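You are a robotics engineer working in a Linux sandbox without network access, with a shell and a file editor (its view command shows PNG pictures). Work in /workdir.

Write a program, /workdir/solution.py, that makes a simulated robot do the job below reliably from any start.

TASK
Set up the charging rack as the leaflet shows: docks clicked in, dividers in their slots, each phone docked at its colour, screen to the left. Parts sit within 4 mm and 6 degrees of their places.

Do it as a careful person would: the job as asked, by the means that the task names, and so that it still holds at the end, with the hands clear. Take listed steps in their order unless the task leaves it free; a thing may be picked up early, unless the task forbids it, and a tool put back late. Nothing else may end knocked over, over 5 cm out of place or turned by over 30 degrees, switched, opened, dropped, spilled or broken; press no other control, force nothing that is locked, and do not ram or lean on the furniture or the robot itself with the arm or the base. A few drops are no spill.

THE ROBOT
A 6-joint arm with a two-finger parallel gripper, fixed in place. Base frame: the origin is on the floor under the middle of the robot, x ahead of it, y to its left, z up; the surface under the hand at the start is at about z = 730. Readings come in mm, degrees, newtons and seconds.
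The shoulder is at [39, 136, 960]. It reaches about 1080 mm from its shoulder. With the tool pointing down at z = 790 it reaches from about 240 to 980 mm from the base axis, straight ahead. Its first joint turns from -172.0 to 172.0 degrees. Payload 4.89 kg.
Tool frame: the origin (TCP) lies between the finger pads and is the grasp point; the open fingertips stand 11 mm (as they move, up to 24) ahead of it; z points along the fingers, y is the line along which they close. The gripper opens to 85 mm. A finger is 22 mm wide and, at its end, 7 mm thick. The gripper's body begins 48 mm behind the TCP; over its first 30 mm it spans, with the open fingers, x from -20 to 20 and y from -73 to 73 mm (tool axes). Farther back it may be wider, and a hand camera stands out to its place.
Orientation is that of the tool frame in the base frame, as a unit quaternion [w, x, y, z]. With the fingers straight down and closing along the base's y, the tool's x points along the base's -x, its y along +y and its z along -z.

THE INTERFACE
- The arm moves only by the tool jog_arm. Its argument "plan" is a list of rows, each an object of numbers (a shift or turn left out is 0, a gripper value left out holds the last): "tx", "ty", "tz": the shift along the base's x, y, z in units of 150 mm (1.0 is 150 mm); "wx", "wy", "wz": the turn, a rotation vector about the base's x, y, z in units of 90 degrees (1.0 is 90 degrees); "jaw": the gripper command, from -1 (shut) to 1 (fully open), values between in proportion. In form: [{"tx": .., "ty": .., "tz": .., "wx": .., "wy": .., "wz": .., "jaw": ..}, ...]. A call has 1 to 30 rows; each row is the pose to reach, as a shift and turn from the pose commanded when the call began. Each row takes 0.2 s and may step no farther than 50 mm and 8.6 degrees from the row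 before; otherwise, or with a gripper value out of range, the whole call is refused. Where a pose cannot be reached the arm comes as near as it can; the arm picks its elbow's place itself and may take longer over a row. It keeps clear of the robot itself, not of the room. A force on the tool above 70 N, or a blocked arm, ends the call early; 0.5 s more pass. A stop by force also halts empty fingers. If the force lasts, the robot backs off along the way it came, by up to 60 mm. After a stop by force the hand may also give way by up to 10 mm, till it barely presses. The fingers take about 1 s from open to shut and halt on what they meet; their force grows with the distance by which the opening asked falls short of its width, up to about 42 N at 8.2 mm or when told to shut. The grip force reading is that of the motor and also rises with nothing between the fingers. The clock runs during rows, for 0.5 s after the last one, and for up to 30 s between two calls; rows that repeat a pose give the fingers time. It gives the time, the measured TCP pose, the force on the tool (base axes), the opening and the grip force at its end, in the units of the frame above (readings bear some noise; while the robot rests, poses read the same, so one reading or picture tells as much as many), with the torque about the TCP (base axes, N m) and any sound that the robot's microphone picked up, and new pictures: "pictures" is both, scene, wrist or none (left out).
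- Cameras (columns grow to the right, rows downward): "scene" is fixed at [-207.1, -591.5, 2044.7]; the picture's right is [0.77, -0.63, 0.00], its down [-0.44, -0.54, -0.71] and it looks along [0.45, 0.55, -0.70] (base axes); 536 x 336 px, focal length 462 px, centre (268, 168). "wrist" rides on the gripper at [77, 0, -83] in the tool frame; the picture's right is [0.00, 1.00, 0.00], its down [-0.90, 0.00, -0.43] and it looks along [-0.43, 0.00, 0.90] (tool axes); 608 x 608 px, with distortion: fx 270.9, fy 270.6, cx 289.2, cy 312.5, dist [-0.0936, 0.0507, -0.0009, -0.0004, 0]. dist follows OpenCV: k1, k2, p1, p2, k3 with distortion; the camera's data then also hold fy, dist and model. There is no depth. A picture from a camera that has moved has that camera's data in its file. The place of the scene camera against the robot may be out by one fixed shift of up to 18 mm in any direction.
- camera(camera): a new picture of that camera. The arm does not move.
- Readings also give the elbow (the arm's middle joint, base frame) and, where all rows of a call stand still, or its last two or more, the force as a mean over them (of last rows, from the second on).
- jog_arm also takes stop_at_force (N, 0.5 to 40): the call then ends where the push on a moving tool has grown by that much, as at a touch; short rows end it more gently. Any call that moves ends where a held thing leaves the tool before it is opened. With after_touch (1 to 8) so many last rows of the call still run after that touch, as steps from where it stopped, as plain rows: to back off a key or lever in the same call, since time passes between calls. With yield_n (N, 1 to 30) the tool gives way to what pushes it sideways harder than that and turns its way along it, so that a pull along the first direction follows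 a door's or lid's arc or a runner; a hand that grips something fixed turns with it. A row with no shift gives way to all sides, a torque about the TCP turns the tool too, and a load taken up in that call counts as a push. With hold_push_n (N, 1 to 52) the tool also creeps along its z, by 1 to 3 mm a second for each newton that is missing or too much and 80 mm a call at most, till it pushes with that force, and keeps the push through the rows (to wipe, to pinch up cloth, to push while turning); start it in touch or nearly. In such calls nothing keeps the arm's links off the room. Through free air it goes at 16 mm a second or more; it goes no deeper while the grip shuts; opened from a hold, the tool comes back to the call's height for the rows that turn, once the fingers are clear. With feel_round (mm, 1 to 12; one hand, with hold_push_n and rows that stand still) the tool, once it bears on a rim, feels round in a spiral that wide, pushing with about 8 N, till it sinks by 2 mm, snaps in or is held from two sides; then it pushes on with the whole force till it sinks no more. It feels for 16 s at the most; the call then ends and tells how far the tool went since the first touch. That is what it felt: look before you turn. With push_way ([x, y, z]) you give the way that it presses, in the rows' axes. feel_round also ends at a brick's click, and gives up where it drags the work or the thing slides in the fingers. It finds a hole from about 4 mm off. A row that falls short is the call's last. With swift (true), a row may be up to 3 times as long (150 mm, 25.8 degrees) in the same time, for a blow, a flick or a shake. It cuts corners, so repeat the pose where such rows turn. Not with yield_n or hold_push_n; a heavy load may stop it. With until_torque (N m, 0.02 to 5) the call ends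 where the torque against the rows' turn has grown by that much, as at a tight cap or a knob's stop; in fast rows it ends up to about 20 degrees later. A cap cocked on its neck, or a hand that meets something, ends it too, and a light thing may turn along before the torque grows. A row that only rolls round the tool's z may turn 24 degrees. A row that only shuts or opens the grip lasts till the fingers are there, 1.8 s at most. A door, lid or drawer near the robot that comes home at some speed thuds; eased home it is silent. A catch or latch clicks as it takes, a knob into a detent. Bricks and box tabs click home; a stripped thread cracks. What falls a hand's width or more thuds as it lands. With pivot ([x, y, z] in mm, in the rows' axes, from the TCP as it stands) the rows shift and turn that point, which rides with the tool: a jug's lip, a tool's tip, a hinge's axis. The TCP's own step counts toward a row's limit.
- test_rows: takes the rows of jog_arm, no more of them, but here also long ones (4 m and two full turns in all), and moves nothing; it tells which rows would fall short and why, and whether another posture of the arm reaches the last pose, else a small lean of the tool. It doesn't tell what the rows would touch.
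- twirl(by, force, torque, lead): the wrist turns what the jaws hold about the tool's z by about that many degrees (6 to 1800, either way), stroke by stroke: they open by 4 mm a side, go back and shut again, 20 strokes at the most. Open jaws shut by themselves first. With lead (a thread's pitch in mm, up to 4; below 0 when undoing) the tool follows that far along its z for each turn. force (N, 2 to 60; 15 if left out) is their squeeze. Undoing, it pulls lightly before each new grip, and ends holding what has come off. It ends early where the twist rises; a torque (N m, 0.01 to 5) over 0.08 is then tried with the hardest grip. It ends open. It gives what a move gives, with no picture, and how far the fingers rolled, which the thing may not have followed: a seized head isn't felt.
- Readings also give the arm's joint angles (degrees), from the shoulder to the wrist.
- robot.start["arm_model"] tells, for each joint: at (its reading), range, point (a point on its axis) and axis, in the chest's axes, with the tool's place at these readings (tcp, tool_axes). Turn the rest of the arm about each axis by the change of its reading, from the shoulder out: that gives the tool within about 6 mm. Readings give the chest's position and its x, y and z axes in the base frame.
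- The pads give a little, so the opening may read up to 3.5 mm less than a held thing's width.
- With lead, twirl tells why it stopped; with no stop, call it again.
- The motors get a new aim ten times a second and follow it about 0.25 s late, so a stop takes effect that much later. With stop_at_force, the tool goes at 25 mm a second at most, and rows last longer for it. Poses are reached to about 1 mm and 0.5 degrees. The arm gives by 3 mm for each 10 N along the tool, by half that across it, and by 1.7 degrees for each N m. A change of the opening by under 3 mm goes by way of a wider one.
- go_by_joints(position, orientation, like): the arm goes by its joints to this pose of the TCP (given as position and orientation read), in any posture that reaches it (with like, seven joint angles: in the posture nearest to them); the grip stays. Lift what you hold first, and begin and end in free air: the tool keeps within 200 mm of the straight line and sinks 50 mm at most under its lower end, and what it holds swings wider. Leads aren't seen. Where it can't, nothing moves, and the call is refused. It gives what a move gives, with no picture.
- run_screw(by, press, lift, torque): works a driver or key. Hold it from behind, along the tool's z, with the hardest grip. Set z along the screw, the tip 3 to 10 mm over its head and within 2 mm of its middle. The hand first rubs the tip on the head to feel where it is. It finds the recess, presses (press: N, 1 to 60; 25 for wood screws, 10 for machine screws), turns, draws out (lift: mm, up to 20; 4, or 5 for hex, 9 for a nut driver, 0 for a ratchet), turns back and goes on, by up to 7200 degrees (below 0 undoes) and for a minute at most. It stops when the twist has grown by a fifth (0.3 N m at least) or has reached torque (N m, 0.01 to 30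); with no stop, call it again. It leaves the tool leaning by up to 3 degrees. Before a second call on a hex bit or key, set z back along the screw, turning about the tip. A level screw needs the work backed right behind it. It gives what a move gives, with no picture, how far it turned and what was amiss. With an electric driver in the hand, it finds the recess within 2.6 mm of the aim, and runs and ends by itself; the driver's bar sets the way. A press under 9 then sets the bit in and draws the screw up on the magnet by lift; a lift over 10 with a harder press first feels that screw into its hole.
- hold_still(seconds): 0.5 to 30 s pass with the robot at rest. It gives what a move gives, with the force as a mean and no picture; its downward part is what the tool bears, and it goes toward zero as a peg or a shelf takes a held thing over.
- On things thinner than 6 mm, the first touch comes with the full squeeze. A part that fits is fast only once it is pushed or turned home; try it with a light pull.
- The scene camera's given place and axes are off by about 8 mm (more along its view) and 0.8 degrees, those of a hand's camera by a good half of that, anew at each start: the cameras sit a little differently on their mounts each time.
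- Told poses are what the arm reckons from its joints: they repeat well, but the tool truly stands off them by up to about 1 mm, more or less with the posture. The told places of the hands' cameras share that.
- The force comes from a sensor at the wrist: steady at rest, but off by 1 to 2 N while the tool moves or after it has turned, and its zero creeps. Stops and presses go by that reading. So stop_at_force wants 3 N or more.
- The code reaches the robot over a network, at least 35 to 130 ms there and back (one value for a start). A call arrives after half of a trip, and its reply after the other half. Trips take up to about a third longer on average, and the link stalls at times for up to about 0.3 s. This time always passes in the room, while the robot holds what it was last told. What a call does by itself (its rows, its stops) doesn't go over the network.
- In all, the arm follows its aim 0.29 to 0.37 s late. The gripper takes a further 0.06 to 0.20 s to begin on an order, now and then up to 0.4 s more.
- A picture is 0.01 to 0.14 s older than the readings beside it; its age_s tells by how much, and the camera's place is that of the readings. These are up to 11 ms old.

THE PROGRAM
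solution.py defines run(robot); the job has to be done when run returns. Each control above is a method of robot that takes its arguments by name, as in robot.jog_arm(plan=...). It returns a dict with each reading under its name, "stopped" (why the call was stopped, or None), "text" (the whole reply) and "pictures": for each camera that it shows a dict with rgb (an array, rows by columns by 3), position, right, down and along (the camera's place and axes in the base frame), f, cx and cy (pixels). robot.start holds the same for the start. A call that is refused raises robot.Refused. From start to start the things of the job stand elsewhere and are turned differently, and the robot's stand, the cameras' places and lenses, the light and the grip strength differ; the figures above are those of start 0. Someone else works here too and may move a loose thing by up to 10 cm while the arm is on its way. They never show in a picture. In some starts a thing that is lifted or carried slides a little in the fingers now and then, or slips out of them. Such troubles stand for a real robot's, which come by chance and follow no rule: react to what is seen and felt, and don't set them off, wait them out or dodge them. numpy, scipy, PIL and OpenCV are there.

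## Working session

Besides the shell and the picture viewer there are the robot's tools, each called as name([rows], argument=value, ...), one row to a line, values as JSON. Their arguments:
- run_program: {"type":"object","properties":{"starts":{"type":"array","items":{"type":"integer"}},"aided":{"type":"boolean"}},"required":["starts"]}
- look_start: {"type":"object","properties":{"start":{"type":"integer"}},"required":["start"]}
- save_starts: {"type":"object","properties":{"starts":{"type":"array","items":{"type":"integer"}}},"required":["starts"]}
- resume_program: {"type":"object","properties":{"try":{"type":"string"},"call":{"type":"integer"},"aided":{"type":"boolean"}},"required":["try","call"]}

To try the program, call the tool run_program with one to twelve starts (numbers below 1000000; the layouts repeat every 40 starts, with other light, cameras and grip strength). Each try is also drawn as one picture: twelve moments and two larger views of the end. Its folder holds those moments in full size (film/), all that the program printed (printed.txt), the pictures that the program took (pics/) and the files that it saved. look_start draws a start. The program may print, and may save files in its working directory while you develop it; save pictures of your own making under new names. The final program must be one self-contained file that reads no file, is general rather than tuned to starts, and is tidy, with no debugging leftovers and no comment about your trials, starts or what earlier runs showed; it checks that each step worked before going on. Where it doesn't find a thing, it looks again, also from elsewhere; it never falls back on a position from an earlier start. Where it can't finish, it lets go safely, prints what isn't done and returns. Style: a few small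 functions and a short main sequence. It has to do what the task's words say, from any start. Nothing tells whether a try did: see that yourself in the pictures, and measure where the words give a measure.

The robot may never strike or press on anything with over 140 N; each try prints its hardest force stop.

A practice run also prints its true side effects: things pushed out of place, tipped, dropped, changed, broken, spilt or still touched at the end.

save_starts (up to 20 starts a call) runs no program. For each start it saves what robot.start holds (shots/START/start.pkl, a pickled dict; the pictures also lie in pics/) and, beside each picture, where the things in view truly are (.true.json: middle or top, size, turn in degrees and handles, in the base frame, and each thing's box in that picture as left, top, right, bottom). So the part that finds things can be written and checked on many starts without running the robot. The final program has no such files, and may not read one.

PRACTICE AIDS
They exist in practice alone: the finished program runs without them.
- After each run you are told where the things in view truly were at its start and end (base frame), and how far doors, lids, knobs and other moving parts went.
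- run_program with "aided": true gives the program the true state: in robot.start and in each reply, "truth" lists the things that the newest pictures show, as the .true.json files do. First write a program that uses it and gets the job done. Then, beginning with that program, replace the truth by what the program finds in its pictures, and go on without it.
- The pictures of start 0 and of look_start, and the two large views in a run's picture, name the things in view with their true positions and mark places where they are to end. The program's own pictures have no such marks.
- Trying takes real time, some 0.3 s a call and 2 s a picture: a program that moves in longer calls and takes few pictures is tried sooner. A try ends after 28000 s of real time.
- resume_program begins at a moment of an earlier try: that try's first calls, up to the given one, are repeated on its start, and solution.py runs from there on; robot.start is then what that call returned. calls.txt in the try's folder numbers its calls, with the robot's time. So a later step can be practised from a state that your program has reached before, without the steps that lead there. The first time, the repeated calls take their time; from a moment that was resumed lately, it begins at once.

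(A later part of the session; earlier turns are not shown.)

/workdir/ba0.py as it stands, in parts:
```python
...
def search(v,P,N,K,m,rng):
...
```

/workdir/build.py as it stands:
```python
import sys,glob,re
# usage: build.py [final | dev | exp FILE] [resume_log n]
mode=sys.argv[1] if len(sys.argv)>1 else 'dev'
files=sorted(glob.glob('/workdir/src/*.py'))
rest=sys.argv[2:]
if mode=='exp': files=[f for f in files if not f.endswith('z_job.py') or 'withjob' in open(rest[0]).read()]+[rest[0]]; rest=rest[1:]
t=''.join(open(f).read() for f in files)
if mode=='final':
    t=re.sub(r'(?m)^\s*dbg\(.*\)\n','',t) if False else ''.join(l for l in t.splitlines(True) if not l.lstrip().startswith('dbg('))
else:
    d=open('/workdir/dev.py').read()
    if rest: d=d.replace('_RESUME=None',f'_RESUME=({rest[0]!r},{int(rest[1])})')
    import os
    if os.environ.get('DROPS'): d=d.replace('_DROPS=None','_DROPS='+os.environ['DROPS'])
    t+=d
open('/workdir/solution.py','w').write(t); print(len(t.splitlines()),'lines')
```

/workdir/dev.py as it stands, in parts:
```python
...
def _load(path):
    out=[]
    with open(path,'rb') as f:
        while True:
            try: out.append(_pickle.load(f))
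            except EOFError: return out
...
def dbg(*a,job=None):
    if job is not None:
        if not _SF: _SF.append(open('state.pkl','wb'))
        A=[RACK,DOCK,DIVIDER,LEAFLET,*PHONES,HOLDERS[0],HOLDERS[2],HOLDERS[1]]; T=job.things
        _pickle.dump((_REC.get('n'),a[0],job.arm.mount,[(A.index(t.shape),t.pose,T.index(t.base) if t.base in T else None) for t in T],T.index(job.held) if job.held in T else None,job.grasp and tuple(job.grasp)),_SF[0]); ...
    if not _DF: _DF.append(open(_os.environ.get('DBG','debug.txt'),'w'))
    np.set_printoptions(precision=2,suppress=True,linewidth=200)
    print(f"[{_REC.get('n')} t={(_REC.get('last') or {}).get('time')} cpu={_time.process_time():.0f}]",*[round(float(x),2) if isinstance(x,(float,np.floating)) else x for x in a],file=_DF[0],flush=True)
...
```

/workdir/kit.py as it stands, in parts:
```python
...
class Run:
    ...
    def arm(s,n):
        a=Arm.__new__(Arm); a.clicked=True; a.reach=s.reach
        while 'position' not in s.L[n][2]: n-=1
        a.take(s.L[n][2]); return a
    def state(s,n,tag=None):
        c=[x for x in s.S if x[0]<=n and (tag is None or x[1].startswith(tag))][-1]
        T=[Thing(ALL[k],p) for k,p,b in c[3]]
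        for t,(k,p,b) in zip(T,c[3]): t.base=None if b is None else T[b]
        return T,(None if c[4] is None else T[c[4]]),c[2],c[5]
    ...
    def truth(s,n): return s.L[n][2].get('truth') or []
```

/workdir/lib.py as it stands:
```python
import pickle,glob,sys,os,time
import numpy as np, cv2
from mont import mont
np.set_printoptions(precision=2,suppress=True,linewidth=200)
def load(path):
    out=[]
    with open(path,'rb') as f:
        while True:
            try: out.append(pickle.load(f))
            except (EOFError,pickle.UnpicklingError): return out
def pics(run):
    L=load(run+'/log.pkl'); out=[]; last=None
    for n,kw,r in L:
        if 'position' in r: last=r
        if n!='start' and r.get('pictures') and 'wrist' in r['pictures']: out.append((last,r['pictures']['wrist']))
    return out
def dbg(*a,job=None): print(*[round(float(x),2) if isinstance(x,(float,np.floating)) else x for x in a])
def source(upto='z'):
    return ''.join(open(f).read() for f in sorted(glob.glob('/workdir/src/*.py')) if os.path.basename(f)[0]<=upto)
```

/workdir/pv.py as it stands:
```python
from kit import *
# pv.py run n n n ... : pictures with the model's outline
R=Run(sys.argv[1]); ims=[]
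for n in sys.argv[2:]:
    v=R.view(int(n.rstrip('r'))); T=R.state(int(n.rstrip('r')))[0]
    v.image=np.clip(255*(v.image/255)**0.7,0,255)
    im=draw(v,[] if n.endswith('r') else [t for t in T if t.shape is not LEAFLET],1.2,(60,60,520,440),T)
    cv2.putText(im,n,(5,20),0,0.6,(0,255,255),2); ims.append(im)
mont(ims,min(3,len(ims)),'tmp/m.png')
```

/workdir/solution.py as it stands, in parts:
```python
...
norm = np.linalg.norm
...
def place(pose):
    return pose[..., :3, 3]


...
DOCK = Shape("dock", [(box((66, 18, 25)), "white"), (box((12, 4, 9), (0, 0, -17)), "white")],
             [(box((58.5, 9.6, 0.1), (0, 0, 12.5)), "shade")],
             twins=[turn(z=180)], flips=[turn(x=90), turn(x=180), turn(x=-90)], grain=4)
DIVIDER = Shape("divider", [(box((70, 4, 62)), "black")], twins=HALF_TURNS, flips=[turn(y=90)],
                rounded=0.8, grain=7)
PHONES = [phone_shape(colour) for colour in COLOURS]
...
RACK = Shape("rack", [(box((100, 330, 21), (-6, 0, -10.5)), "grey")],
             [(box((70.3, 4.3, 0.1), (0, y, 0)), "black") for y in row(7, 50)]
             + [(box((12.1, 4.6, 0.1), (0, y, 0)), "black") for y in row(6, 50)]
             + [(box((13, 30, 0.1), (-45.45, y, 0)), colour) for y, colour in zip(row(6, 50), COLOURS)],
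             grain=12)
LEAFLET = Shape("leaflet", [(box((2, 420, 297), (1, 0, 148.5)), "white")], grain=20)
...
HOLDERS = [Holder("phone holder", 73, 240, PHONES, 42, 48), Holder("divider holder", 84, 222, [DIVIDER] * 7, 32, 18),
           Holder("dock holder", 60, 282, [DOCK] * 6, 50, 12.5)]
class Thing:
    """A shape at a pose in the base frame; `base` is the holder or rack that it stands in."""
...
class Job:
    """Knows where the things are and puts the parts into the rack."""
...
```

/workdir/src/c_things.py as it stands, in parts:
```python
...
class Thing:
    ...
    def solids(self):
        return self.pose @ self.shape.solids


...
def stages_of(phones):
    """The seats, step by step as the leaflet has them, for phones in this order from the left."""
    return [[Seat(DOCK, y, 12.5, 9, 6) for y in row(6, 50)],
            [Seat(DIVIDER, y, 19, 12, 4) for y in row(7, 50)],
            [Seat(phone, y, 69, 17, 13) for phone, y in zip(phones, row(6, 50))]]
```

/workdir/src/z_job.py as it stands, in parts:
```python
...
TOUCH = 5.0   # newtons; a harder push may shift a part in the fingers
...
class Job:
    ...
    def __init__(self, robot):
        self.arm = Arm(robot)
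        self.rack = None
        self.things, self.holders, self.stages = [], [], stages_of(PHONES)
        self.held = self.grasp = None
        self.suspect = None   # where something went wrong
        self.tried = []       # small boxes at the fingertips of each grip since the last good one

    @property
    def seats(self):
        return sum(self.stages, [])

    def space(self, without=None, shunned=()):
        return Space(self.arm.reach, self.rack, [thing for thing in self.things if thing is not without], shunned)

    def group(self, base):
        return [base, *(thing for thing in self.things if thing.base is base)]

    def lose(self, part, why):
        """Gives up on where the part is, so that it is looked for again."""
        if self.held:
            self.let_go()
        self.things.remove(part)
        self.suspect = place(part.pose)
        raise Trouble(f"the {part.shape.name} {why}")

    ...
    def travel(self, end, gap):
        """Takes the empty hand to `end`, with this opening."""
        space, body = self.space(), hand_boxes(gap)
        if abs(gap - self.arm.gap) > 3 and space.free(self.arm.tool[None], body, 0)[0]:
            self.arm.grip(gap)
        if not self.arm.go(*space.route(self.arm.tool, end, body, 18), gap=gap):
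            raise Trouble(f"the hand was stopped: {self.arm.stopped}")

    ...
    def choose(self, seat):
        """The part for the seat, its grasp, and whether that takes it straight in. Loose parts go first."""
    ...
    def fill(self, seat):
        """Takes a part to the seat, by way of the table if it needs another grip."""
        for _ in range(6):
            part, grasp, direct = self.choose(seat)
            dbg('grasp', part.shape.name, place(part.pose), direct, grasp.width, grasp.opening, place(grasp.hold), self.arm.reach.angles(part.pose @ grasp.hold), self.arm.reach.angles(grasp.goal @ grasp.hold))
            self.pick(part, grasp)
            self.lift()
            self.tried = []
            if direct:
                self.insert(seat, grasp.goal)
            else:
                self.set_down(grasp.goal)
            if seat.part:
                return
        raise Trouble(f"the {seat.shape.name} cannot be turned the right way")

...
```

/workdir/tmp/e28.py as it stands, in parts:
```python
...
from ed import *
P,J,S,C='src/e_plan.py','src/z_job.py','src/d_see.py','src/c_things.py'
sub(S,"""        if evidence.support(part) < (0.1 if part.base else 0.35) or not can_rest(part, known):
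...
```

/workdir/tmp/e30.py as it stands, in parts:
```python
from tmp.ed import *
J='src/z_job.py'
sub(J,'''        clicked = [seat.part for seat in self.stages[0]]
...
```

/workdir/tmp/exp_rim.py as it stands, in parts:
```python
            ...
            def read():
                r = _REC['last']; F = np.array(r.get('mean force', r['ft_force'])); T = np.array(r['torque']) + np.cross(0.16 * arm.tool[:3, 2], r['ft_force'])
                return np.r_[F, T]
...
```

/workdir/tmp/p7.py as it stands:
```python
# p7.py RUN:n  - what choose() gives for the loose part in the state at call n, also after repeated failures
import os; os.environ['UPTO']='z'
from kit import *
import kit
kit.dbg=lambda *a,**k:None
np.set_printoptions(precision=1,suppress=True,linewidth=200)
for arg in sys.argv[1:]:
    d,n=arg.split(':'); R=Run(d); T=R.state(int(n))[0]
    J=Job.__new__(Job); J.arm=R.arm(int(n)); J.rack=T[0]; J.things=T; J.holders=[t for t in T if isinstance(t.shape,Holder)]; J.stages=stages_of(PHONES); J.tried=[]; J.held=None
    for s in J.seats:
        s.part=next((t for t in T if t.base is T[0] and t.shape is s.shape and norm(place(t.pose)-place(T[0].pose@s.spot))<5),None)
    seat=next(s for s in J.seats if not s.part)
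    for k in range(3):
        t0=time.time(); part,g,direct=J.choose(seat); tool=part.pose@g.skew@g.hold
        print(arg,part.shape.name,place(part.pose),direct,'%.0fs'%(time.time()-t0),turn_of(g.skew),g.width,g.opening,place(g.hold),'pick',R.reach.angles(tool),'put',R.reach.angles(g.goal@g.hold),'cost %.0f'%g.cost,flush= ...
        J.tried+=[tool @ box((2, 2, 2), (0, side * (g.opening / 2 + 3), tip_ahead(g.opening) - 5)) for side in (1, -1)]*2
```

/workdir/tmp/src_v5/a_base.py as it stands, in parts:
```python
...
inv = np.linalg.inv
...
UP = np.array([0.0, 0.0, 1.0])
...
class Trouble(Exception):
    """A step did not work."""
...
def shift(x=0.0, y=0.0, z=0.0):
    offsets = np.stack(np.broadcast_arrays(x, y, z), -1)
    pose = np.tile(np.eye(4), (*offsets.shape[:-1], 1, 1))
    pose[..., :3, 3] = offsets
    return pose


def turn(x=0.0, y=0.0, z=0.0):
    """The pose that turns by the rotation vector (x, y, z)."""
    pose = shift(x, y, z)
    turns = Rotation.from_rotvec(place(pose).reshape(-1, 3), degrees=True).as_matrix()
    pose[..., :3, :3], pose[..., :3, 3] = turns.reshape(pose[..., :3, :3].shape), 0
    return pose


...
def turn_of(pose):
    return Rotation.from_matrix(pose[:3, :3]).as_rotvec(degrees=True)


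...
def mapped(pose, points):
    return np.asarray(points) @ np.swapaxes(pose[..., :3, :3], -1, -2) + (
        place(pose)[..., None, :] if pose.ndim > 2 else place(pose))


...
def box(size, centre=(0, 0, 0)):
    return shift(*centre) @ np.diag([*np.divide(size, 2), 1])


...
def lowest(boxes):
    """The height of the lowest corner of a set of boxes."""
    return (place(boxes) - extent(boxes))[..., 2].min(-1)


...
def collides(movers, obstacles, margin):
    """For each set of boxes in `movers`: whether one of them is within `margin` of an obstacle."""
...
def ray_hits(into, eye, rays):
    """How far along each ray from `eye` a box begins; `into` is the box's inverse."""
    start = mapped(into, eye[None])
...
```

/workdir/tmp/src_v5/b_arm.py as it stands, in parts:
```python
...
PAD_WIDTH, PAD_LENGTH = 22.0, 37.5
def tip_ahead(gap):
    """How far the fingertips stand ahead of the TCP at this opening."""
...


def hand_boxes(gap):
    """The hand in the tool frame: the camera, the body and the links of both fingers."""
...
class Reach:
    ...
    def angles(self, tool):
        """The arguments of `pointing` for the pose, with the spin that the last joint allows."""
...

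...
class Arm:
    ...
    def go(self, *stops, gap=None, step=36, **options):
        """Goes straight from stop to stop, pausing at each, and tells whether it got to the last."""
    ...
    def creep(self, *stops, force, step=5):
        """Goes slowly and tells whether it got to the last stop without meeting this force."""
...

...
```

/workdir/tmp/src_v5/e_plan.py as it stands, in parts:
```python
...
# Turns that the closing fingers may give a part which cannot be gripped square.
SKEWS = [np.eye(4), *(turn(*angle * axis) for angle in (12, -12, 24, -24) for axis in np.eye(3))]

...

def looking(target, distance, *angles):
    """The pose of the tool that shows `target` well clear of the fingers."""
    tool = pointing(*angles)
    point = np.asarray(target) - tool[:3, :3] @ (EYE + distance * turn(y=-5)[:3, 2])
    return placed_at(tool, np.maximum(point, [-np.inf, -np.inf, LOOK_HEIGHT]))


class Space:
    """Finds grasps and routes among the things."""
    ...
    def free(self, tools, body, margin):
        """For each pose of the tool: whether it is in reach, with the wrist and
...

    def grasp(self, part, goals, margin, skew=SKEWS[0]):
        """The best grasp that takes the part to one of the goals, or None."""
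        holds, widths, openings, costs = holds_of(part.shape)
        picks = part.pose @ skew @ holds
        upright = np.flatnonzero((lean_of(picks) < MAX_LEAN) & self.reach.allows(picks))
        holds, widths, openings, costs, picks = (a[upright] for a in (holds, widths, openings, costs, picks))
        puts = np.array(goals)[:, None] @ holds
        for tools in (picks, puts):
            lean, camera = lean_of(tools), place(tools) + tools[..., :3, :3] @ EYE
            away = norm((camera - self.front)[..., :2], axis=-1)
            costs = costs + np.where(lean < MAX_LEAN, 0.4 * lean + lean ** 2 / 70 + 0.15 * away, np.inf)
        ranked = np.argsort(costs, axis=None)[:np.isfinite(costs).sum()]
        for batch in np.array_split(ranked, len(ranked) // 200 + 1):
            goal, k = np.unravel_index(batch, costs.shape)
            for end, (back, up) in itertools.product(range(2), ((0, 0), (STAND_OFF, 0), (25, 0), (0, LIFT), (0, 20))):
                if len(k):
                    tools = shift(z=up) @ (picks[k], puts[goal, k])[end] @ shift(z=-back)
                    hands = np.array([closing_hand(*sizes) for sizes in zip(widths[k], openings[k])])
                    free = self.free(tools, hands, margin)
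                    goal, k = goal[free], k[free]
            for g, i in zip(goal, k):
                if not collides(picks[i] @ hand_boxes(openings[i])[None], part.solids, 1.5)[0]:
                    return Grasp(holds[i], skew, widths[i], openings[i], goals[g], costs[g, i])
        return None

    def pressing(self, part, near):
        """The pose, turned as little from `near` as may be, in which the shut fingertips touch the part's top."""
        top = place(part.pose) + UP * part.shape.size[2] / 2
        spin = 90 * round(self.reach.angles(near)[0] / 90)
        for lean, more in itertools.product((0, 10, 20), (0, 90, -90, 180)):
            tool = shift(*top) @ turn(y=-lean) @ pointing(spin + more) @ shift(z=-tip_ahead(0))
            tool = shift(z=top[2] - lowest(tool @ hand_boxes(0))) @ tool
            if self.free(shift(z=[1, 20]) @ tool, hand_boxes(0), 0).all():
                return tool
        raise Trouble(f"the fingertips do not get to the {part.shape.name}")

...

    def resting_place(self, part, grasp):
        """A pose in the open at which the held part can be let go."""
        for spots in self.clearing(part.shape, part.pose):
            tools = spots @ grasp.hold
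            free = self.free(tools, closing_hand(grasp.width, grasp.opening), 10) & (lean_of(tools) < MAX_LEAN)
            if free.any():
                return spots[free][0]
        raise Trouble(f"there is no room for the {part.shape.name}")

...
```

```bash
cd /workdir; cat >> dev.py <<'E'
_STATE=None
if _STATE:
    def _from_state(self):
        c=[x for x in _load(_STATE[0]+'/state.pkl') if x[0]<=_STATE[1] and x[1] in ('reviewed','survey')][-1]
        A=[RACK,DOCK,DIVIDER,LEAFLET,*PHONES,HOLDERS[0],HOLDERS[2],HOLDERS[1]]
        T=[Thing(A[k],p) for k,p,b in c[3]]
        for t,(k,p,b) in zip(T,c[3]): t.base=None if b is None else T[b]
        self.things=T; self.rack=T[0]; self.arm.mount=c[2]; self.holders=[t for t in T if isinstance(t.shape,Holder)]
        for s in self.seats:
            s.part=next((t for t in T if t.base is T[0] and t.shape is s.shape and norm(place(t.pose)-place(T[0].pose@s.spot))<5),None)
        dbg('survey',job=self)
    Job.locate_rack=_from_state; Job.survey=lambda self:None
    _complete=Job.complete
    Job.complete=lambda self,seats:None if all(s.part for s in seats) else _complete(self,seats)
E
cat > tmp/e31.py <<'E'
from tmp.ed import *
sub('build.py',"    t+=d\n","    if os.environ.get('STATE'): d=d.replace('_STATE=None','_STATE='+repr(('/workdir/runs/'+os.environ['STATE'].split(':')[0],int(os.environ['STATE'].split(':')[1]))))\n    t+=d\n")
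E
./py tmp/e31.py; STATE=022_start57:630 python build.py dev; grep -n "^_STATE\|^_DROPS\|^_RESUME" solution.py
```

```text
1548 lines
1509:_DROPS=None
1531:_RESUME=None
1535:_STATE=('/workdir/runs/022_start57', 630)
```

resume_program(try="022_start57", call=630, aided=true)

```text
start 57: the program ran to its end; ended at 2423 s after 189 calls; force stops 0; side effects: none; picture: runs/023_start57/film.png
truly, at the start (base frame, mm): black divider middle [642.0, -72.0, 766.0], turned 4.0 degrees; black divider middle [674.0, -70.0, 766.0], turned 4.0 degrees; black divider middle [706.0, -67.0, 766.0], turned 4.0 degrees; black divider middle [738.0, -65.0, 766.0], turned 4.0 degrees; black divider middle [770.0, -62.0, 766.0], turned 4.0 degrees; black divider middle [801.0, -60.0, 766.0], turned 4.0 degrees; black divider middle [833.0, -57.0, 766.0], turned 4.0 degrees; small red phone middle [760.0, 542.0, 796.0], turned 28.0 degrees; small blue phone middle [648.0, 484.0, 796.0], turned 28.0 degrees; small green phone middle [834.0, 581.0, 796.0], turned 28.0 degrees; small yellow phone middle [685.0, 503.0, 796.0], turned 28.0 degrees; small white phone middle [797.0, 562.0, 796.0], turned 28.0 degrees; small purple phone middle [722.0, 523.0, 796.0], turned 28.0 degrees; white dock middle [843.0, 385.0, 747.0], turned -61.0 degrees; white dock middle [810.0, 295.0, 756.0], turned -90.0 degrees; white dock middle [810.0, 245.0, 756.0], turned -90.0 degrees
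truly, at the end (base frame, mm): 
Looking again: the green phone is not in the fingers
Looking again: the green phone is not in the fingers
Looking again: the green phone is not in the fingers
Looking again: the green phone is not in the fingers
Looking again: the green phone is not in the fingers
Looking again: the green phone is not in the fingers
Stopped because the green phone is not in the fingers. Not in the rack: 1 x green phone, 1 x yellow phone, 1 x white phone, 1 x purple phone
```

```bash
cd /workdir; grep  "TROUBLE\|EMUL\|grasp\|gripped\|at pick\|lifted" runs/023_start57/debug.txt | cut -c1-200;  ./py - <<'E'
import os; os.environ['UPTO']='z'
from kit import *
np.set_printoptions(precision=1,suppress=True,linewidth=200)
R=Run('023_start57')
for n,(nm,kw,rep) in enumerate(R.L):
    if nm=='jog_arm' and len(kw['plan'])==1 and kw['plan'][0].get('jaw',1)<0.2 and rep['finger_gap']>40:
        for k in (n-1,n):
            r=R.L[k][2]; print(k,r.get('position'),r.get('finger_gap'),r.get('grasp_force'),r.get('ft_force'),r.get('stopped'))
        a=R.arm(n-1); T=R.state(n)[0]; ph=[t for t in T if t.shape.name.startswith('green')][0]
        tips=mapped(inv(ph.pose)@a.tool,[(x,y*29,tip_ahead(58)) for y in(1,-1) for x in (-11,11)]); print('    tips in phone',tips.round(1).tolist(),'lowest',lowest(a.tool@hand_boxes(58)))
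    g=[t for t in (rep.get('truth') or []) if 'green' in t['name']]
    if g and nm=='camera': print('   truth',n,g[0]['centre'],g[0].get('yaw'),g[0].get('tilt'))
E
```

```text
[None t=None cpu=10] grasp green phone [868.26 287.43 743.86] False 58.0 74.0 [  0.    20.49 -52.79] [-81.9    2.88 -16.51] [ 7.16  5.   -0.  ]
[3 t=1857.9 cpu=11] at pick green phone [867.98 287.42 744.46  90.01  19.09  -7.31] 0.68 0.56
[6 t=1863.9 cpu=11] gripped 48.3 [ 0.52  0.   -0.82  0.   -0.12 -0.  ]
[8 t=1868.8 cpu=11] TROUBLE the green phone is not in the fingers
[31 t=1919.2 cpu=70] grasp green phone [871.04 286.73 743.09] False 58.0 74.0 [  0.    12.58 -65.99] [102.47 -47.03  18.89] [121.37 -46.57   6.6 ]
[35 t=1960.7 cpu=72] at pick green phone [871.01 287.14 743.22  89.88  16.87  -9.56] 0.87 0.54
[38 t=1967.0 cpu=72] gripped 48.3 [ 0.67  0.   -0.24 -0.    0.17 -0.  ]
[40 t=1971.8 cpu=72] TROUBLE the green phone is not in the fingers
[64 t=2025.3 cpu=107] grasp green phone [866.05 279.68 743.53] False 58.0 66.0 [ 0.   22.57 41.  ] [93.01  1.05 18.91] [2.9 0.  0. ]
[67 t=2054.2 cpu=108] at pick green phone [865.39 279.51 743.63  89.32  17.19 -12.64] 0.93 0.62
[70 t=2060.6 cpu=108] gripped 49.0 [-0.45  0.    0.2   0.    0.22 -0.  ]
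[72 t=2065.6 cpu=108] TROUBLE the green phone is not in the fingers
[95 t=2113.8 cpu=150] grasp green phone [869.55 280.54 743.17] False 58.0 66.0 [ 0.   19.59 67.43] [-92.65 -39.65 -19.31] [ 81.87 -40.    -0.  ]
[98 t=2148.8 cpu=151] at pick green phone [869.05 280.03 743.49  89.51  17.   -11.06] 0.96 0.64
[101 t=2155.9 cpu=151] gripped 47.9 [-1.59 -0.    3.13  0.   -0.02  0.  ]
[103 t=2160.6 cpu=151] TROUBLE the green phone is not in the fingers
[126 t=2210.2 cpu=194] grasp green phone [866.51 287.83 743.28] False 58.0 66.0 [ 0.   22.48 52.97] [89.7   5.08 20.02] [0.55 5.   0.  ]
[129 t=2247.6 cpu=195] at pick green phone [865.53 287.48 743.43  89.01  16.   -15.3 ] 0.84 0.64
[132 t=2253.8 cpu=195] gripped 48.6 [ 0.41  0.    0.19 -0.   -0.02  0.  ]
[134 t=2259.4 cpu=195] TROUBLE the green phone is not in the fingers
[157 t=2309.0 cpu=259] grasp green phone [868.66 288.41 743.16] False 9.0 17.0 [-16.24   0.    79.13] [-44.33 -24.09  76.61] [150.83  -7.23  59.58]
[160 t=2345.0 cpu=260] at pick green phone [868.55 288.1  742.81  88.66  17.   -14.4 ] 0.48 0.47
[163 t=2351.2 cpu=260] gripped 0.0 [ 0.41 -0.    3.12  0.   -0.01  0.  ]
[165 t=2356.0 cpu=260] TROUBLE the green phone is not in the fingers
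5 [863.5, 339.8, 767.3] 74.1 0.0 [-0.1, -0.1, -0.1] None
6 [863.4, 339.9, 767.4] 48.3 0.9 [0.6, -0.4, 2.3] NoneTraceback (most recent call last):
  File "<stdin>", line 9, in <module>
  File "/workdir/kit.py", line 35, in state
    c=[x for x in s.S if x[0]<=n and (tag is None or x[1].startswith(tag))][-1]
                         ^^^^^^^
TypeError: '<=' not supported between instances of 'NoneType' and 'int'
```

```bash
cd /workdir; sed -i "s/_REC={}/_REC={'n':0}/" dev.py; ./py - <<'E' 2>&1 | cut -c1-230
import os; os.environ['UPTO']='z'
from kit import *
np.set_printoptions(precision=1,suppress=True,linewidth=200)
R=Run('023_start57'); R.S=[(x[0] or 0,*x[1:]) for x in R.S]
last=None
for n,(nm,kw,rep) in enumerate(R.L):
    if nm=='jog_arm' and len(kw['plan'])==1 and kw['plan'][0].get('jaw',1)<0.2 and rep['finger_gap']<52:
        for k in (n-1,n):
            r=R.L[k][2]; print(k,r.get('position'),r.get('finger_gap'),r.get('grasp_force'),r.get('ft_force'),r.get('stopped'))
        a=R.arm(n-1); T=R.state(n)[0]; ph=[t for t in T if t.shape.name.startswith('green')][0]
        tips=mapped(inv(ph.pose)@a.tool,[(x,y*29,tip_ahead(58)) for y in(1,-1) for x in (-11,11)]); print('    tips in phone',tips.round(1).tolist(),'lowest',lowest(a.tool@hand_boxes(58)))
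    g=[t for t in (rep.get('truth') or []) if 'green' in t['name']]
    if g and nm=='camera' and g[0]['centre']!=last: print('   truth',n,{k:v for k,v in g[0].items() if k not in('name','box')}); last=g[0]['centre']
print([t['name'] for t in R.truth(3)])
print(R.L[6][2]['text'])
E
```

```text
5 [863.5, 339.8, 767.3] 74.1 0.0 [-0.1, -0.1, -0.1] None
6 [863.4, 339.9, 767.4] 48.3 0.9 [0.6, -0.4, 2.3] None
    tips in phone [[28.2, 8.6, -40.5], [28.6, 6.7, -62.4], [-28.6, -3.3, -40.6], [-28.1, -5.2, -62.5]] lowest 744.1900469486051
37 [844.5, 344.3, 764.5] 74.5 0.1 [0.1, 0.3, -0.3] None
38 [844.6, 344.8, 765.0] 48.3 1.4 [1.0, 0.6, 1.2] None
    tips in phone [[-50.0, -8.3, -40.5], [-44.3, 8.5, -27.6], [3.0, -8.2, -64.1], [8.7, 8.6, -51.2]] lowest 734.2119030959399
69 [870.3, 238.8, 761.8] 66.5 0.1 [-0.5, -0.1, 0.3] None
70 [868.7, 238.8, 765.5] 49.0 3.4 [-3.4, -0.6, 4.8] None
    tips in phone [[-27.7, -6.5, 29.7], [-27.7, -6.5, 51.7], [29.0, 5.4, 29.6], [29.1, 5.4, 51.6]] lowest 737.765956551739
100 [865.4, 214.5, 760.4] 66.5 0.9 [1.0, -1.3, 2.9] None
101 [864.0, 214.3, 762.4] 47.9 0.1 [-0.3, 0.3, -0.3] stopped in row 1: the held thing left the tool; the commanded pose is now the measured one
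    tips in phone [[16.4, -7.2, 66.9], [19.8, 6.9, 50.4], [-40.3, -7.5, 54.8], [-36.9, 6.6, 38.3]] lowest 728.4285220571945
131 [868.3, 234.1, 762.4] 66.1 0.0 [-0.9, 1.1, -0.1] None
132 [867.6, 234.1, 765.6] 48.6 3.5 [-4.5, -0.1, 6.5] None
    tips in phone [[-28.8, -5.5, 40.7], [-28.3, -7.4, 62.6], [27.9, 6.7, 40.7], [28.4, 4.8, 62.6]] lowest 737.1998313061558
157 None None None None None
158 [861.5, 296.0, 933.5] 17.1 0.0 [-2.9, 1.6, 1.9] None
    tips in phone [[-35.4, 174.0, -1.0], [-38.9, 164.6, -20.6], [-87.2, 155.4, 17.2], [-90.7, 146.0, -2.3]] lowest 911.1683945203154
162 [867.0, 218.3, 777.1] 17.1 0.0 [-0.2, -0.7, -0.4] None
163 [867.0, 218.3, 776.9] 0.0 27.9 [-0.2, -0.4, -0.2] None
    tips in phone [[4.2, 52.9, 47.6], [-14.8, 48.3, 37.5], [4.3, -0.1, 71.2], [-14.7, -4.7, 61.0]] lowest 732.9854971468393
163 [867.0, 218.3, 776.9] 0.0 27.9 [-0.2, -0.4, -0.2] None
164 [866.9, 218.3, 776.9] 16.7 0.0 [-0.2, -0.4, 0.1] None
    tips in phone [[4.5, 52.5, 47.6], [-14.6, 48.2, 37.5], [4.1, -0.5, 71.1], [-15.0, -4.9, 61.0]] lowest 732.7732976201395
[]
time: 1863.9
position: [863.4, 339.9, 767.4]
orientation: [-0.008, 0.655, 0.753, -0.051]
ft_force: [0.6, -0.4, 2.3]
mean force: [-0.02, -0.22, 1.47]
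torque: [0.12, 0.2, -0.02]
finger_gap: 48.3
grasp_force: 0.9
joint angles: [14.8, 71.3, 0.0, 30.4, 96.3, 92.6, 97.0]
elbow: [447.0, 110.0, 1095.9]
joints allow a turn about the tool's z of: [70.0, -270.0]
chest position: [-0.1, -0.0, 959.9]
chest axes: [[1.0, 0.0, 0.0001], [0.0, 1.0, 0.0], [-0.0001, 0.0, 1.0]]
```

```bash
cd /workdir; cat > tmp/e32.py <<'E'
from tmp.ed import *
P='src/e_plan.py'
sub(P,'''def looking(''','''def closes_on(part, tool, width, opening):
    """Whether the open hand is clear of the part, and both fingers meet it as they close."""
    pads = shift(0, [[width / 2], [-width / 2]], tip_ahead(width) - PAD_LENGTH / 2) @ box((PAD_WIDTH, 16, PAD_LENGTH))
    meet = collides(tool @ pads, part.solids, -2).all()
    return meet and not collides(tool @ hand_boxes(opening)[None], part.solids, 1.5)[0]


def looking(''')
sub(P,"if not collides(picks[i] @ hand_boxes(openings[i])[None], part.solids, 1.5)[0]:","if closes_on(part, picks[i], widths[i], openings[i]):")
sub(P,"for angle in (12, -12, 24, -24)","for angle in (6, -6, 12, -12, 24, -24)")
E
./py tmp/e32.py; sed -i 's/J.tried+=.*/print("      tips",mapped(inv(part.pose)@tool,[(x,y*g.width\/2,tip_ahead(g.width)) for y in(1,-1) for x in (-11,11)]).round(1).tolist()); &/' tmp/p7.py; timeout 550 ./py tmp/p7.py 022_start57:630 022_start57:694 022_start89:108 022_start89:301 022_start89:49 | cut -c1-220
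```

```text
Traceback (most recent call last):
  File "/workdir/tmp/p7.py", line 14, in <module>
    t0=time.time(); part,g,direct=J.choose(seat); tool=part.pose@g.skew@g.hold
                                  ~~~~~~~~^^^^^^
  File "SRC", line 1268, in choose
  File "SRC", line 1128, in lose
kit.Trouble: the green phone cannot be grasped
```

```bash
cd /workdir; cat > tmp/p8.py <<'E'
# choose() again for every recorded pick: does the choice change?
import os; os.environ['UPTO']='z'
from kit import *
import kit,re
kit.dbg=lambda *a,**k:None
np.set_printoptions(precision=1,suppress=True,linewidth=200)
for d in sys.argv[1:]:
    R=Run(d); txt=open(R.dir+'/debug.txt').read()
    for n in [x[0] for x in R.S if x[1] in('reviewed','survey')]:
        T=R.state(n)[0]
        m=re.search(r'\[%d t.*?\] grasp (.*)'%n,txt)
        if not m: continue
        J=Job.__new__(Job); J.arm=R.arm(int(n)); J.rack=T[0]; J.things=T; J.holders=[t for t in T if isinstance(t.shape,Holder)]; J.stages=stages_of(PHONES); J.tried=[]; J.held=None
        for s in J.seats:
            s.part=next((t for t in T if t.base is T[0] and t.shape is s.shape and norm(place(t.pose)-place(T[0].pose@s.spot))<5),None)
        seat=next(s for s in J.seats if not s.part)
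        t0=time.time()
        try: part,g,direct=J.choose(seat)
        except Trouble as e: print(d,n,'TROUBLE',e,'| was',m.group(1)[:90]); continue
        was=np.array(re.findall(r'\[(.*?)\]',m.group(1))[1].split(),float)
        if norm(was-place(g.hold))>0.1: print(d,n,part.shape.name,direct,'%.0fs'%(time.time()-t0),turn_of(g.skew),g.width,g.opening,place(g.hold),'| was',m.group(1)[:80],flush=True)
        else: print(d,n,'same',g.width,flush=True)
    del R
E
(timeout 570 ./py tmp/p8.py 022_start101 022_start106 022_start159 022_start51 022_start63 > tmp/a.txt 2>&1 &); timeout 570 ./py tmp/p8.py 021_start107 021_start68 021_start69 021_start72 021_start74 021_start75 021_start78 021_start79 > tmp/b.txt 2>&1; sleep 45; cat tmp/a.txt tmp/b.txt | grep -v same | cut -c1-220; cat tmp/a.txt tmp/b.txt | grep -c same
```

```text
022_start159 241 divider False 18s [0. 0. 0.] 70.0 85.0 [ 0.  16.5 -6. ] | was divider [388.9  313.64 730.61] False 70.0 85.0 [  0.    17.47 -11.  ] [-91.47  -
83
```

```bash
cd /workdir; cat tmp/a.txt tmp/b.txt | grep -v same | cut -c1-220; cat tmp/a.txt tmp/b.txt | grep -c same; grep -n "closes_on" src/*.py; pgrep -fa p8.py
```

```text
022_start159 241 divider False 18s [0. 0. 0.] 70.0 85.0 [ 0.  16.5 -6. ] | was divider [388.9  313.64 730.61] False 70.0 85.0 [  0.    17.47 -11.  ] [-91.47  -
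022_start159 641 TROUBLE the green phone cannot be grasped | was green phone [779.12 374.88 733.62] False 58.0 74.0 [  0.    21.8  -56.84] [ 88.84 -15.23  
109
src/e_plan.py:53:def closes_on(part, tool, width, opening):
src/e_plan.py:101:                if closes_on(part, picks[i], widths[i], openings[i]):
```

```bash
cd /workdir; grep -A12 "^\[641 .*grasp" runs/022_start159/debug.txt | cut -c1-200; ./py pv.py 022_start159 644 644r 641; echo; grep -A8 "^\[241 .*grasp" runs/022_start159/debug.txt | cut -c1-200
```

```text
[641 t=1838.8 cpu=474] grasp green phone [779.12 374.88 733.62] False 58.0 74.0 [  0.    21.8  -56.84] [ 88.84 -15.23   0.33] [100.8 -15.    0. ]
[645 t=1878.3 cpu=475] before pick green phone [779.12 374.88 733.62  89.77  -0.68  -1.2 ]
[645 t=1878.3 cpu=475] at pick green phone [779.5  375.01 733.47  89.77  -0.96  -1.48] 0.69 0.66
[648 t=1885.2 cpu=475] gripped 49.0 [-0.05 -0.   -2.7   0.   -0.21  0.  ]
[650 t=1890.8 cpu=475] TROUBLE the green phone is not in the fingers
[665 t=1920.4 cpu=481] lead red phone 475.66
[665 t=1920.4 cpu=481] lead blue phone 1413.93
[665 t=1920.4 cpu=484] followed [ 0.  0.  0. -0. -0.  0.]
[665 t=1920.4 cpu=487] followed [-0.  0.  0.  0.  0.  0.]
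[665 t=1920.4 cpu=490] followed [0. 0. 0. 0. 0. 0.]
[673 t=1946.2 cpu=494] review yellow phone [644.48 640.29 795.1 ] 0.81
[673 t=1946.2 cpu=495] review purple phone [685.04 629.37 795.09] 0.75
[673 t=1946.2 cpu=496] review red phone [579.72 444.15 820.04] 0.78

[241 t=621.0 cpu=161] grasp divider [388.9  313.64 730.61] False 70.0 85.0 [  0.    17.47 -11.  ] [-91.47  -0.33  -0.01] [-45.   0.   0.]
[243 t=653.5 cpu=161] before pick divider [388.9  313.64 730.61   1.63 126.18 126.9 ]
[243 t=653.5 cpu=161] at pick divider [389.18 313.72 730.48   1.72 126.14 126.86] 0.95 0.98
[246 t=659.9 cpu=161] gripped 69.9 [ 0.27  0.    1.39 -0.    0.08  0.  ]
[247 t=663.5 cpu=161] lifted 89.66 0.34 1.0
[249 t=672.3 cpu=162] lowered 5.0 [-0.48 -0.98 -0.23 -0.03 -0.13  0.04] True
[251 t=677.2 cpu=163] grasp divider [400.22 319.8  732.  ] True 70.0 85.0 [ 0.   17.02 31.28] [135. -50.  -0.] [90.08 40.07 -0.01]
[254 t=687.2 cpu=164] before pick divider [ 400.22  319.8   732.     41.77 -100.84 -100.84]
[254 t=687.2 cpu=165] at pick divider [ 399.96  320.43  731.59   42.04 -100.6  -100.6 ] 0.76 0.97Traceback (most recent call last):
  File "/workdir/pv.py", line 5, in <module>
    v=R.view(int(n.rstrip('r'))); T=R.state(int(n.rstrip('r')))[0]
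  File "/workdir/kit.py", line 40, in view
    a=s.arm(n); return View(s.L[n][2]['pictures']['wrist'],s.S[0][2],a.tool,a.gap)
                            ~~~~~~~~~~~~~~~~~~~~~^^^^^^^^^
KeyError: 'wrist'
```

```bash
cd /workdir; grep "TROUBLE\|EMUL\|grasp\|gripped\|at pick\|lifted" runs/022_start159/debug.txt | awk -F'[][ ]' '$2>=610' | head -24 | cut -c1-200; ./py pv.py 022_start159 645 645r 641
```

```text
[612 t=1770.8 cpu=420] gripped 8.7 [-0.41 -0.    0.51 -0.   -0.18  0.  ]
[613 t=1774.4 cpu=420] lifted 0.35 0.53 -0.01
[616 t=1780.0 cpu=420] EMULATED DROP phone 0.21 [776.1 481.  916.1]
[618 t=1784.7 cpu=420] TROUBLE the green phone is not in the fingers
[641 t=1838.8 cpu=474] grasp green phone [779.12 374.88 733.62] False 58.0 74.0 [  0.    21.8  -56.84] [ 88.84 -15.23   0.33] [100.8 -15.    0. ]
[645 t=1878.3 cpu=475] at pick green phone [779.5  375.01 733.47  89.77  -0.96  -1.48] 0.69 0.66
[648 t=1885.2 cpu=475] gripped 49.0 [-0.05 -0.   -2.7   0.   -0.21  0.  ]
[650 t=1890.8 cpu=475] TROUBLE the green phone is not in the fingers
[673 t=1946.2 cpu=533] grasp green phone [773.29 371.54 734.39] False 58.0 66.0 [ 0.   20.57 51.  ] [88.36  0.   -0.  ] [-45.   0.   0.]
[676 t=1983.7 cpu=534] at pick green phone [773.46 371.44 734.04  89.99  -1.33  -1.33] 0.68 0.66
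[679 t=1990.2 cpu=534] gripped 58.1 [ 0.56 -0.   -0.19  0.   -0.   -0.  ]
[680 t=1993.8 cpu=534] lifted 89.84 1.45 1.0
[685 t=2012.8 cpu=535] grasp green phone [399.76 319.17 734.5 ] True 58.0 74.0 [ 0.   15.81 58.58] [135. -55.  -0.] [-89.99  34.93   0.01]
[689 t=2022.7 cpu=536] at pick green phone [ 399.79  320.94  734.36   42.02 -100.62 -100.62] 0.53 0.66
[692 t=2029.2 cpu=536] gripped 58.1 [ 0.42 -0.   -0.13 -0.   -0.02 -0.  ]
[693 t=2032.7 cpu=536] lifted 89.82 1.69 1.0
[706 t=2092.0 cpu=538] grasp yellow phone [644.48 640.29 795.1 ] True 9.0 25.0 [-0.    0.   56.49] [74.93  0.02  0.01] [0.02 0.01 0.07]
[709 t=2101.5 cpu=538] at pick yellow phone [645.1  639.96 795.38   0.03  -0.01  75.25] 0.73 0.96
[712 t=2107.7 cpu=538] gripped 8.7 [ 0.29 -0.   -0.33 -0.   -0.21  0.  ]
[713 t=2111.3 cpu=538] lifted 0.11 1.35 0.0
[724 t=2144.8 cpu=540] grasp white phone [766.95 607.88 795.36] True 9.0 25.0 [-3.73  0.   57.16] [75.25 10.02  0.01] [ 0.01 10.01  0.07]
[727 t=2152.8 cpu=541] at pick white phone [766.78 607.   795.28   0.03  -0.02  75.12] 0.83 0.92
[730 t=2159.0 cpu=541] gripped 8.7 [-0.2   0.   -0.03  0.   -0.04  0.  ]
[731 t=2162.5 cpu=541] lifted -0.06 1.15 0.0
```

View /workdir/tmp/m.png

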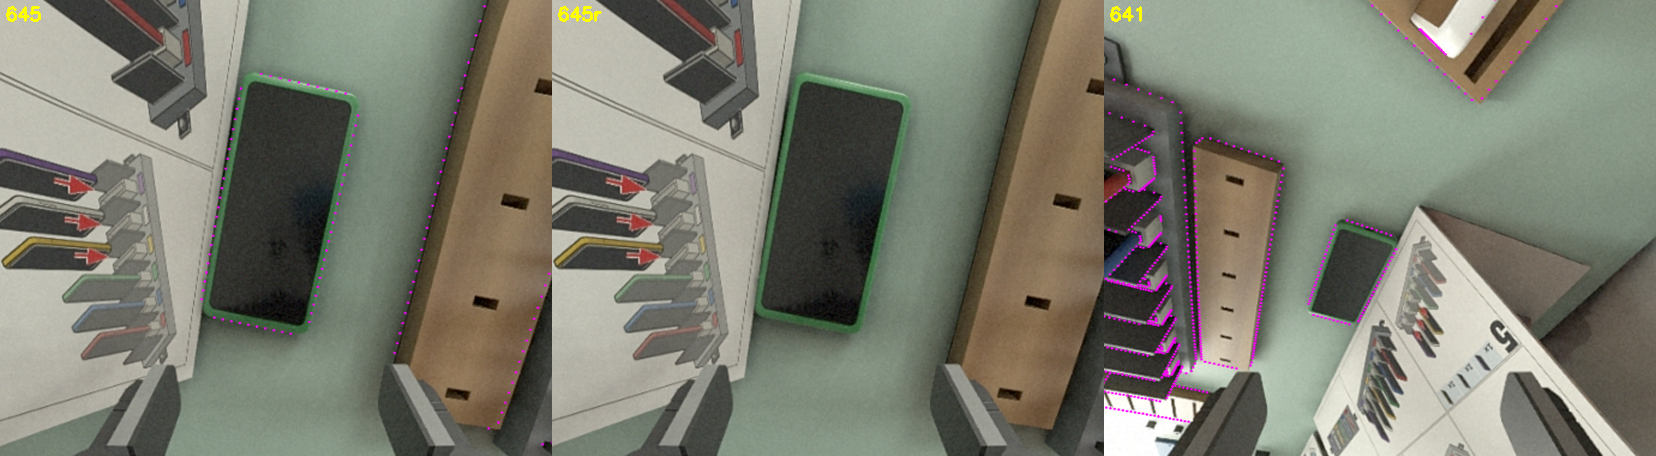

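```bash
cd /workdir; cp -r src tmp/src_v6; cat > tmp/e33.py <<'E'
from tmp.ed import *
P='src/e_plan.py'
sub(P,'''        top = place(part.pose) + UP * part.shape.size[2] / 2
''','''        above = place(part.pose) + 200 * UP
        top = above - UP * ray_hits(inv(part.solids[0]), above, -UP[None])
''')
sub(P,'''    def resting_place(''','''    def way_out(self, part, tool):
        """A short level shift of the part, and of the tool on its top, after which it can be gripped."""
        for far, angle in itertools.product((25, 50, 90), range(0, 360, 45)):
            steps = shift(*np.outer(turn(z=angle)[:2, 0], np.linspace(10, far, 6)), 8)
            moved = Thing(part.shape, steps[-1] @ part.pose)
            blocked = collides(steps[:, None] @ part.solids, self.obstacles, -1).any()
            if not blocked and self.free(steps @ tool, hand_boxes(0), 0).all() and self.grasp(moved, [moved.pose], 4):
                return shift(z=-8) @ steps[-1]
        raise Trouble(f"the {part.shape.name} cannot be grasped")

    def resting_place(''')
J='src/z_job.py'
sub(J,'''        self.tried = []
        if parts:
            self.lose(parts[0], "cannot be grasped")
        raise Trouble(f"a {seat.shape.name} is not to be seen")
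''','''        if not parts:
            raise Trouble(f"a {seat.shape.name} is not to be seen")
        return parts[0], None, False

    def draw_clear(self, part):
        """Draws a loose part that cannot be gripped to where there is more room, with the shut fingertips."""
        self.tried = []
        with contextlib.suppress(Trouble):
            if not part.base:
                tool = self.space(part).pressing(part, self.arm.tool)
                way = self.space(part).way_out(part, tool)
                dbg('drawing', place(way), self.arm.reach.angles(tool))
                self.travel(shift(z=16) @ tool, 0)
                self.arm.creep(shift(z=-9) @ tool, force=TOUCH, step=2)
                self.arm.go(self.arm.tool, way @ self.arm.tool, step=4, hold_push_n=TOUCH)
                dbg('drawn', place(self.arm.tool) - place(tool), self.arm.stopped)
                self.arm.go(shift(z=25) @ self.arm.tool)
        self.lose(part, "was not to be gripped where it lay")
''')
sub(J,'''            part, grasp, direct = self.choose(seat)
''','''            part, grasp, direct = self.choose(seat)
            if not grasp:
                self.draw_clear(part)
''')
E
./py tmp/e33.py; cat > tmp/p9.py <<'E'
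import os; os.environ['UPTO']='z'
from kit import *
np.set_printoptions(precision=1,suppress=True,linewidth=200)
for arg in sys.argv[1:]:
    d,n=arg.split(':'); R=Run(d); T=R.state(int(n))[0]
    part=[t for t in T if not t.base and t.shape in (DOCK,DIVIDER,*PHONES)][0]
    S=Space(R.reach,T[0],[t for t in T if t is not part]); t0=time.time()
    tool=S.pressing(part,R.arm(int(n)).tool); print(arg,place(part.pose),place(tool),R.reach.angles(tool),place(S.way_out(part,tool)),time.time()-t0)
E
timeout 500 ./py tmp/p9.py 022_start57:630 022_start159:641 022_start57:694; STATE=022_start57:630 python build.py dev
```

```text
022_start57:630 [868.3 287.4 743.9] [868.3 287.4 772.8] [-90.   0.   0.] [-17.7  17.7   0. ] 3.0159149169921875
022_start159:641 [779.1 374.9 733.6] [779.1 374.9 762.3] [-90.   0.   0.] [-17.7  17.7   0. ] 1.5358834266662598
022_start57:694 [867.4 281.1 743.7] [867.4 281.1 772.7] [-90.   0.   0.] [-17.7  17.7   0. ] 1.9698436260223389
1582 lines
```

resume_program(try="022_start57", call=630, aided=true)

```text
start 57: the program ran to its end; ended at 2381 s after 172 calls; force stops 0; side effects: none; picture: runs/024_start57/film.png
truly, at the start (base frame, mm): black divider middle [642.0, -72.0, 766.0], turned 4.0 degrees; black divider middle [674.0, -70.0, 766.0], turned 4.0 degrees; black divider middle [706.0, -67.0, 766.0], turned 4.0 degrees; black divider middle [738.0, -65.0, 766.0], turned 4.0 degrees; black divider middle [770.0, -62.0, 766.0], turned 4.0 degrees; black divider middle [801.0, -60.0, 766.0], turned 4.0 degrees; black divider middle [833.0, -57.0, 766.0], turned 4.0 degrees; small red phone middle [760.0, 542.0, 796.0], turned 28.0 degrees; small blue phone middle [648.0, 484.0, 796.0], turned 28.0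 degrees; small green phone middle [834.0, 581.0, 796.0], turned 28.0 degrees; small yellow phone middle [685.0, 503.0, 796.0], turned 28.0 degrees; small white phone middle [797.0, 562.0, 796.0], turned 28.0 degrees; small purple phone middle [722.0, 523.0, 796.0], turned 28.0 degrees; white dock middle [843.0, 385.0, 747.0], turned -61.0 degrees; white dock middle [810.0, 295.0, 756.0], turned -90.0 degrees; white dock middle [810.0, 245.0, 756.0], turned -90.0 degrees
truly, at the end (base frame, mm): 
Looking again: the green phone was not to be gripped where it lay
Looking again: the green phone was not to be gripped where it lay
The rack is set up.
```

```bash
cd /workdir; grep  "TROUBLE\|draw\|grasp\|gripped\|at pick\|lifted\|pressed" runs/024_start57/debug.txt | cut -c1-200; STATE=022_start159:641 python build.py dev
```

```text
[0 t=None cpu=25] drawing [-17.68  17.68   0.  ] [-90.   0.   0.]
[4 t=1881.1 cpu=26] drawn [-15.26  15.77   4.32] 
[5 t=1882.4 cpu=26] TROUBLE the green phone was not to be gripped where it lay
[28 t=1932.2 cpu=74] drawing [-17.68  17.68   0.  ] [-90.   0.   0.]
[32 t=1972.9 cpu=74] drawn [-15.61  16.09   4.6 ] 
[33 t=1974.2 cpu=74] TROUBLE the green phone was not to be gripped where it lay
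[56 t=2024.1 cpu=114] grasp green phone [856.69 296.54 744.35] False 58.0 66.0 [  0.    17.3  -37.95] [-83.3  -11.7  -17.82] [  8.15 -10.    -0.  ]
[59 t=2053.4 cpu=115] at pick green phone [856.86 296.66 744.28  89.96  20.59  -7.74] 0.91 0.62
[62 t=2059.5 cpu=115] gripped 58.9 [ 0.42  0.   -0.14 -0.    0.05 -0.  ]
[63 t=2063.0 cpu=115] lifted 78.09 1.55 0.98
[67 t=2080.5 cpu=122] grasp green phone [500.15 217.34 734.5 ] False 58.0 74.0 [ 0.   16.57 -0.  ] [ 8.15  0.   -0.  ] [135.   0.  -0.]
[70 t=2089.8 cpu=123] at pick green phone [499.33 217.   734.11  65.32  75.13  75.13] 0.96 0.61
[73 t=2096.1 cpu=123] gripped 58.1 [ 0.27 -0.    0.58  0.    0.24  0.  ]
[74 t=2099.6 cpu=123] lifted 89.79 1.65 1.0
[78 t=2114.9 cpu=124] grasp green phone [500.12 218.02 734.5 ] True 58.0 74.0 [ 0.   15.81 58.58] [135. -55.  -0.] [-89.84  35.06  -0.06]
[80 t=2119.5 cpu=125] at pick green phone [ 501.34  218.19  734.43   41.97 -100.66 -100.67] 0.49 0.66
[83 t=2125.8 cpu=125] gripped 58.1 [ 0.25 -0.   -0.44 -0.   -0.18 -0.  ]
[84 t=2129.4 cpu=125] lifted 89.81 2.08 1.0
[96 t=2171.1 cpu=125] pressed 10 -0.63 True
[97 t=2172.4 cpu=127] grasp yellow phone [684.53 500.77 794.47] True 9.0 25.0 [-0.    0.   48.49] [117.6    0.01  -0.  ] [ 0.14 -0.06 -0.06]
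[101 t=2184.6 cpu=128] at pick yellow phone [685.58 501.22 794.08   0.02  -0.   117.97] 0.78 0.96
[104 t=2191.0 cpu=128] gripped 8.7 [ 0.07 -0.    0.17 -0.    0.03  0.  ]
[105 t=2194.5 cpu=128] lifted 0.26 2.22 -0.01
[116 t=2230.6 cpu=129] pressed 10 -0.48 True
[117 t=2231.9 cpu=131] grasp white phone [796.86 560.31 794.07] True 58.0 74.0 [ 0.    0.49 41.55] [27.97  5.    0.01] [-89.86   5.06  -0.06]
[120 t=2239.7 cpu=132] at pick white phone [797.6  559.92 793.87   0.01  -0.   117.85] 0.8 0.58
[123 t=2246.1 cpu=132] gripped 58.1 [-0.3   0.   -0.56 -0.    0.11 -0.  ]
[124 t=2249.6 cpu=132] lifted 0.0 1.2 0.0
[135 t=2286.7 cpu=132] pressed 10 -0.74 True
[136 t=2288.0 cpu=134] grasp purple phone [723.33 520.68 793.87] True 9.0 25.0 [-0.    0.   48.49] [117.85   0.01   0.  ] [ 0.14 -0.06 -0.06]
[140 t=2299.9 cpu=135] at pick purple phone [722.65 520.99 794.06   0.01  -0.   117.89] 0.77 0.94
[143 t=2306.3 cpu=135] gripped 9.1 [ 0.23 -0.   -0.06 -0.    0.17 -0.  ]
[144 t=2309.8 cpu=135] lifted 0.04 1.77 0.0
[155 t=2345.6 cpu=136] pressed 10 -0.6 True
1582 lines
```

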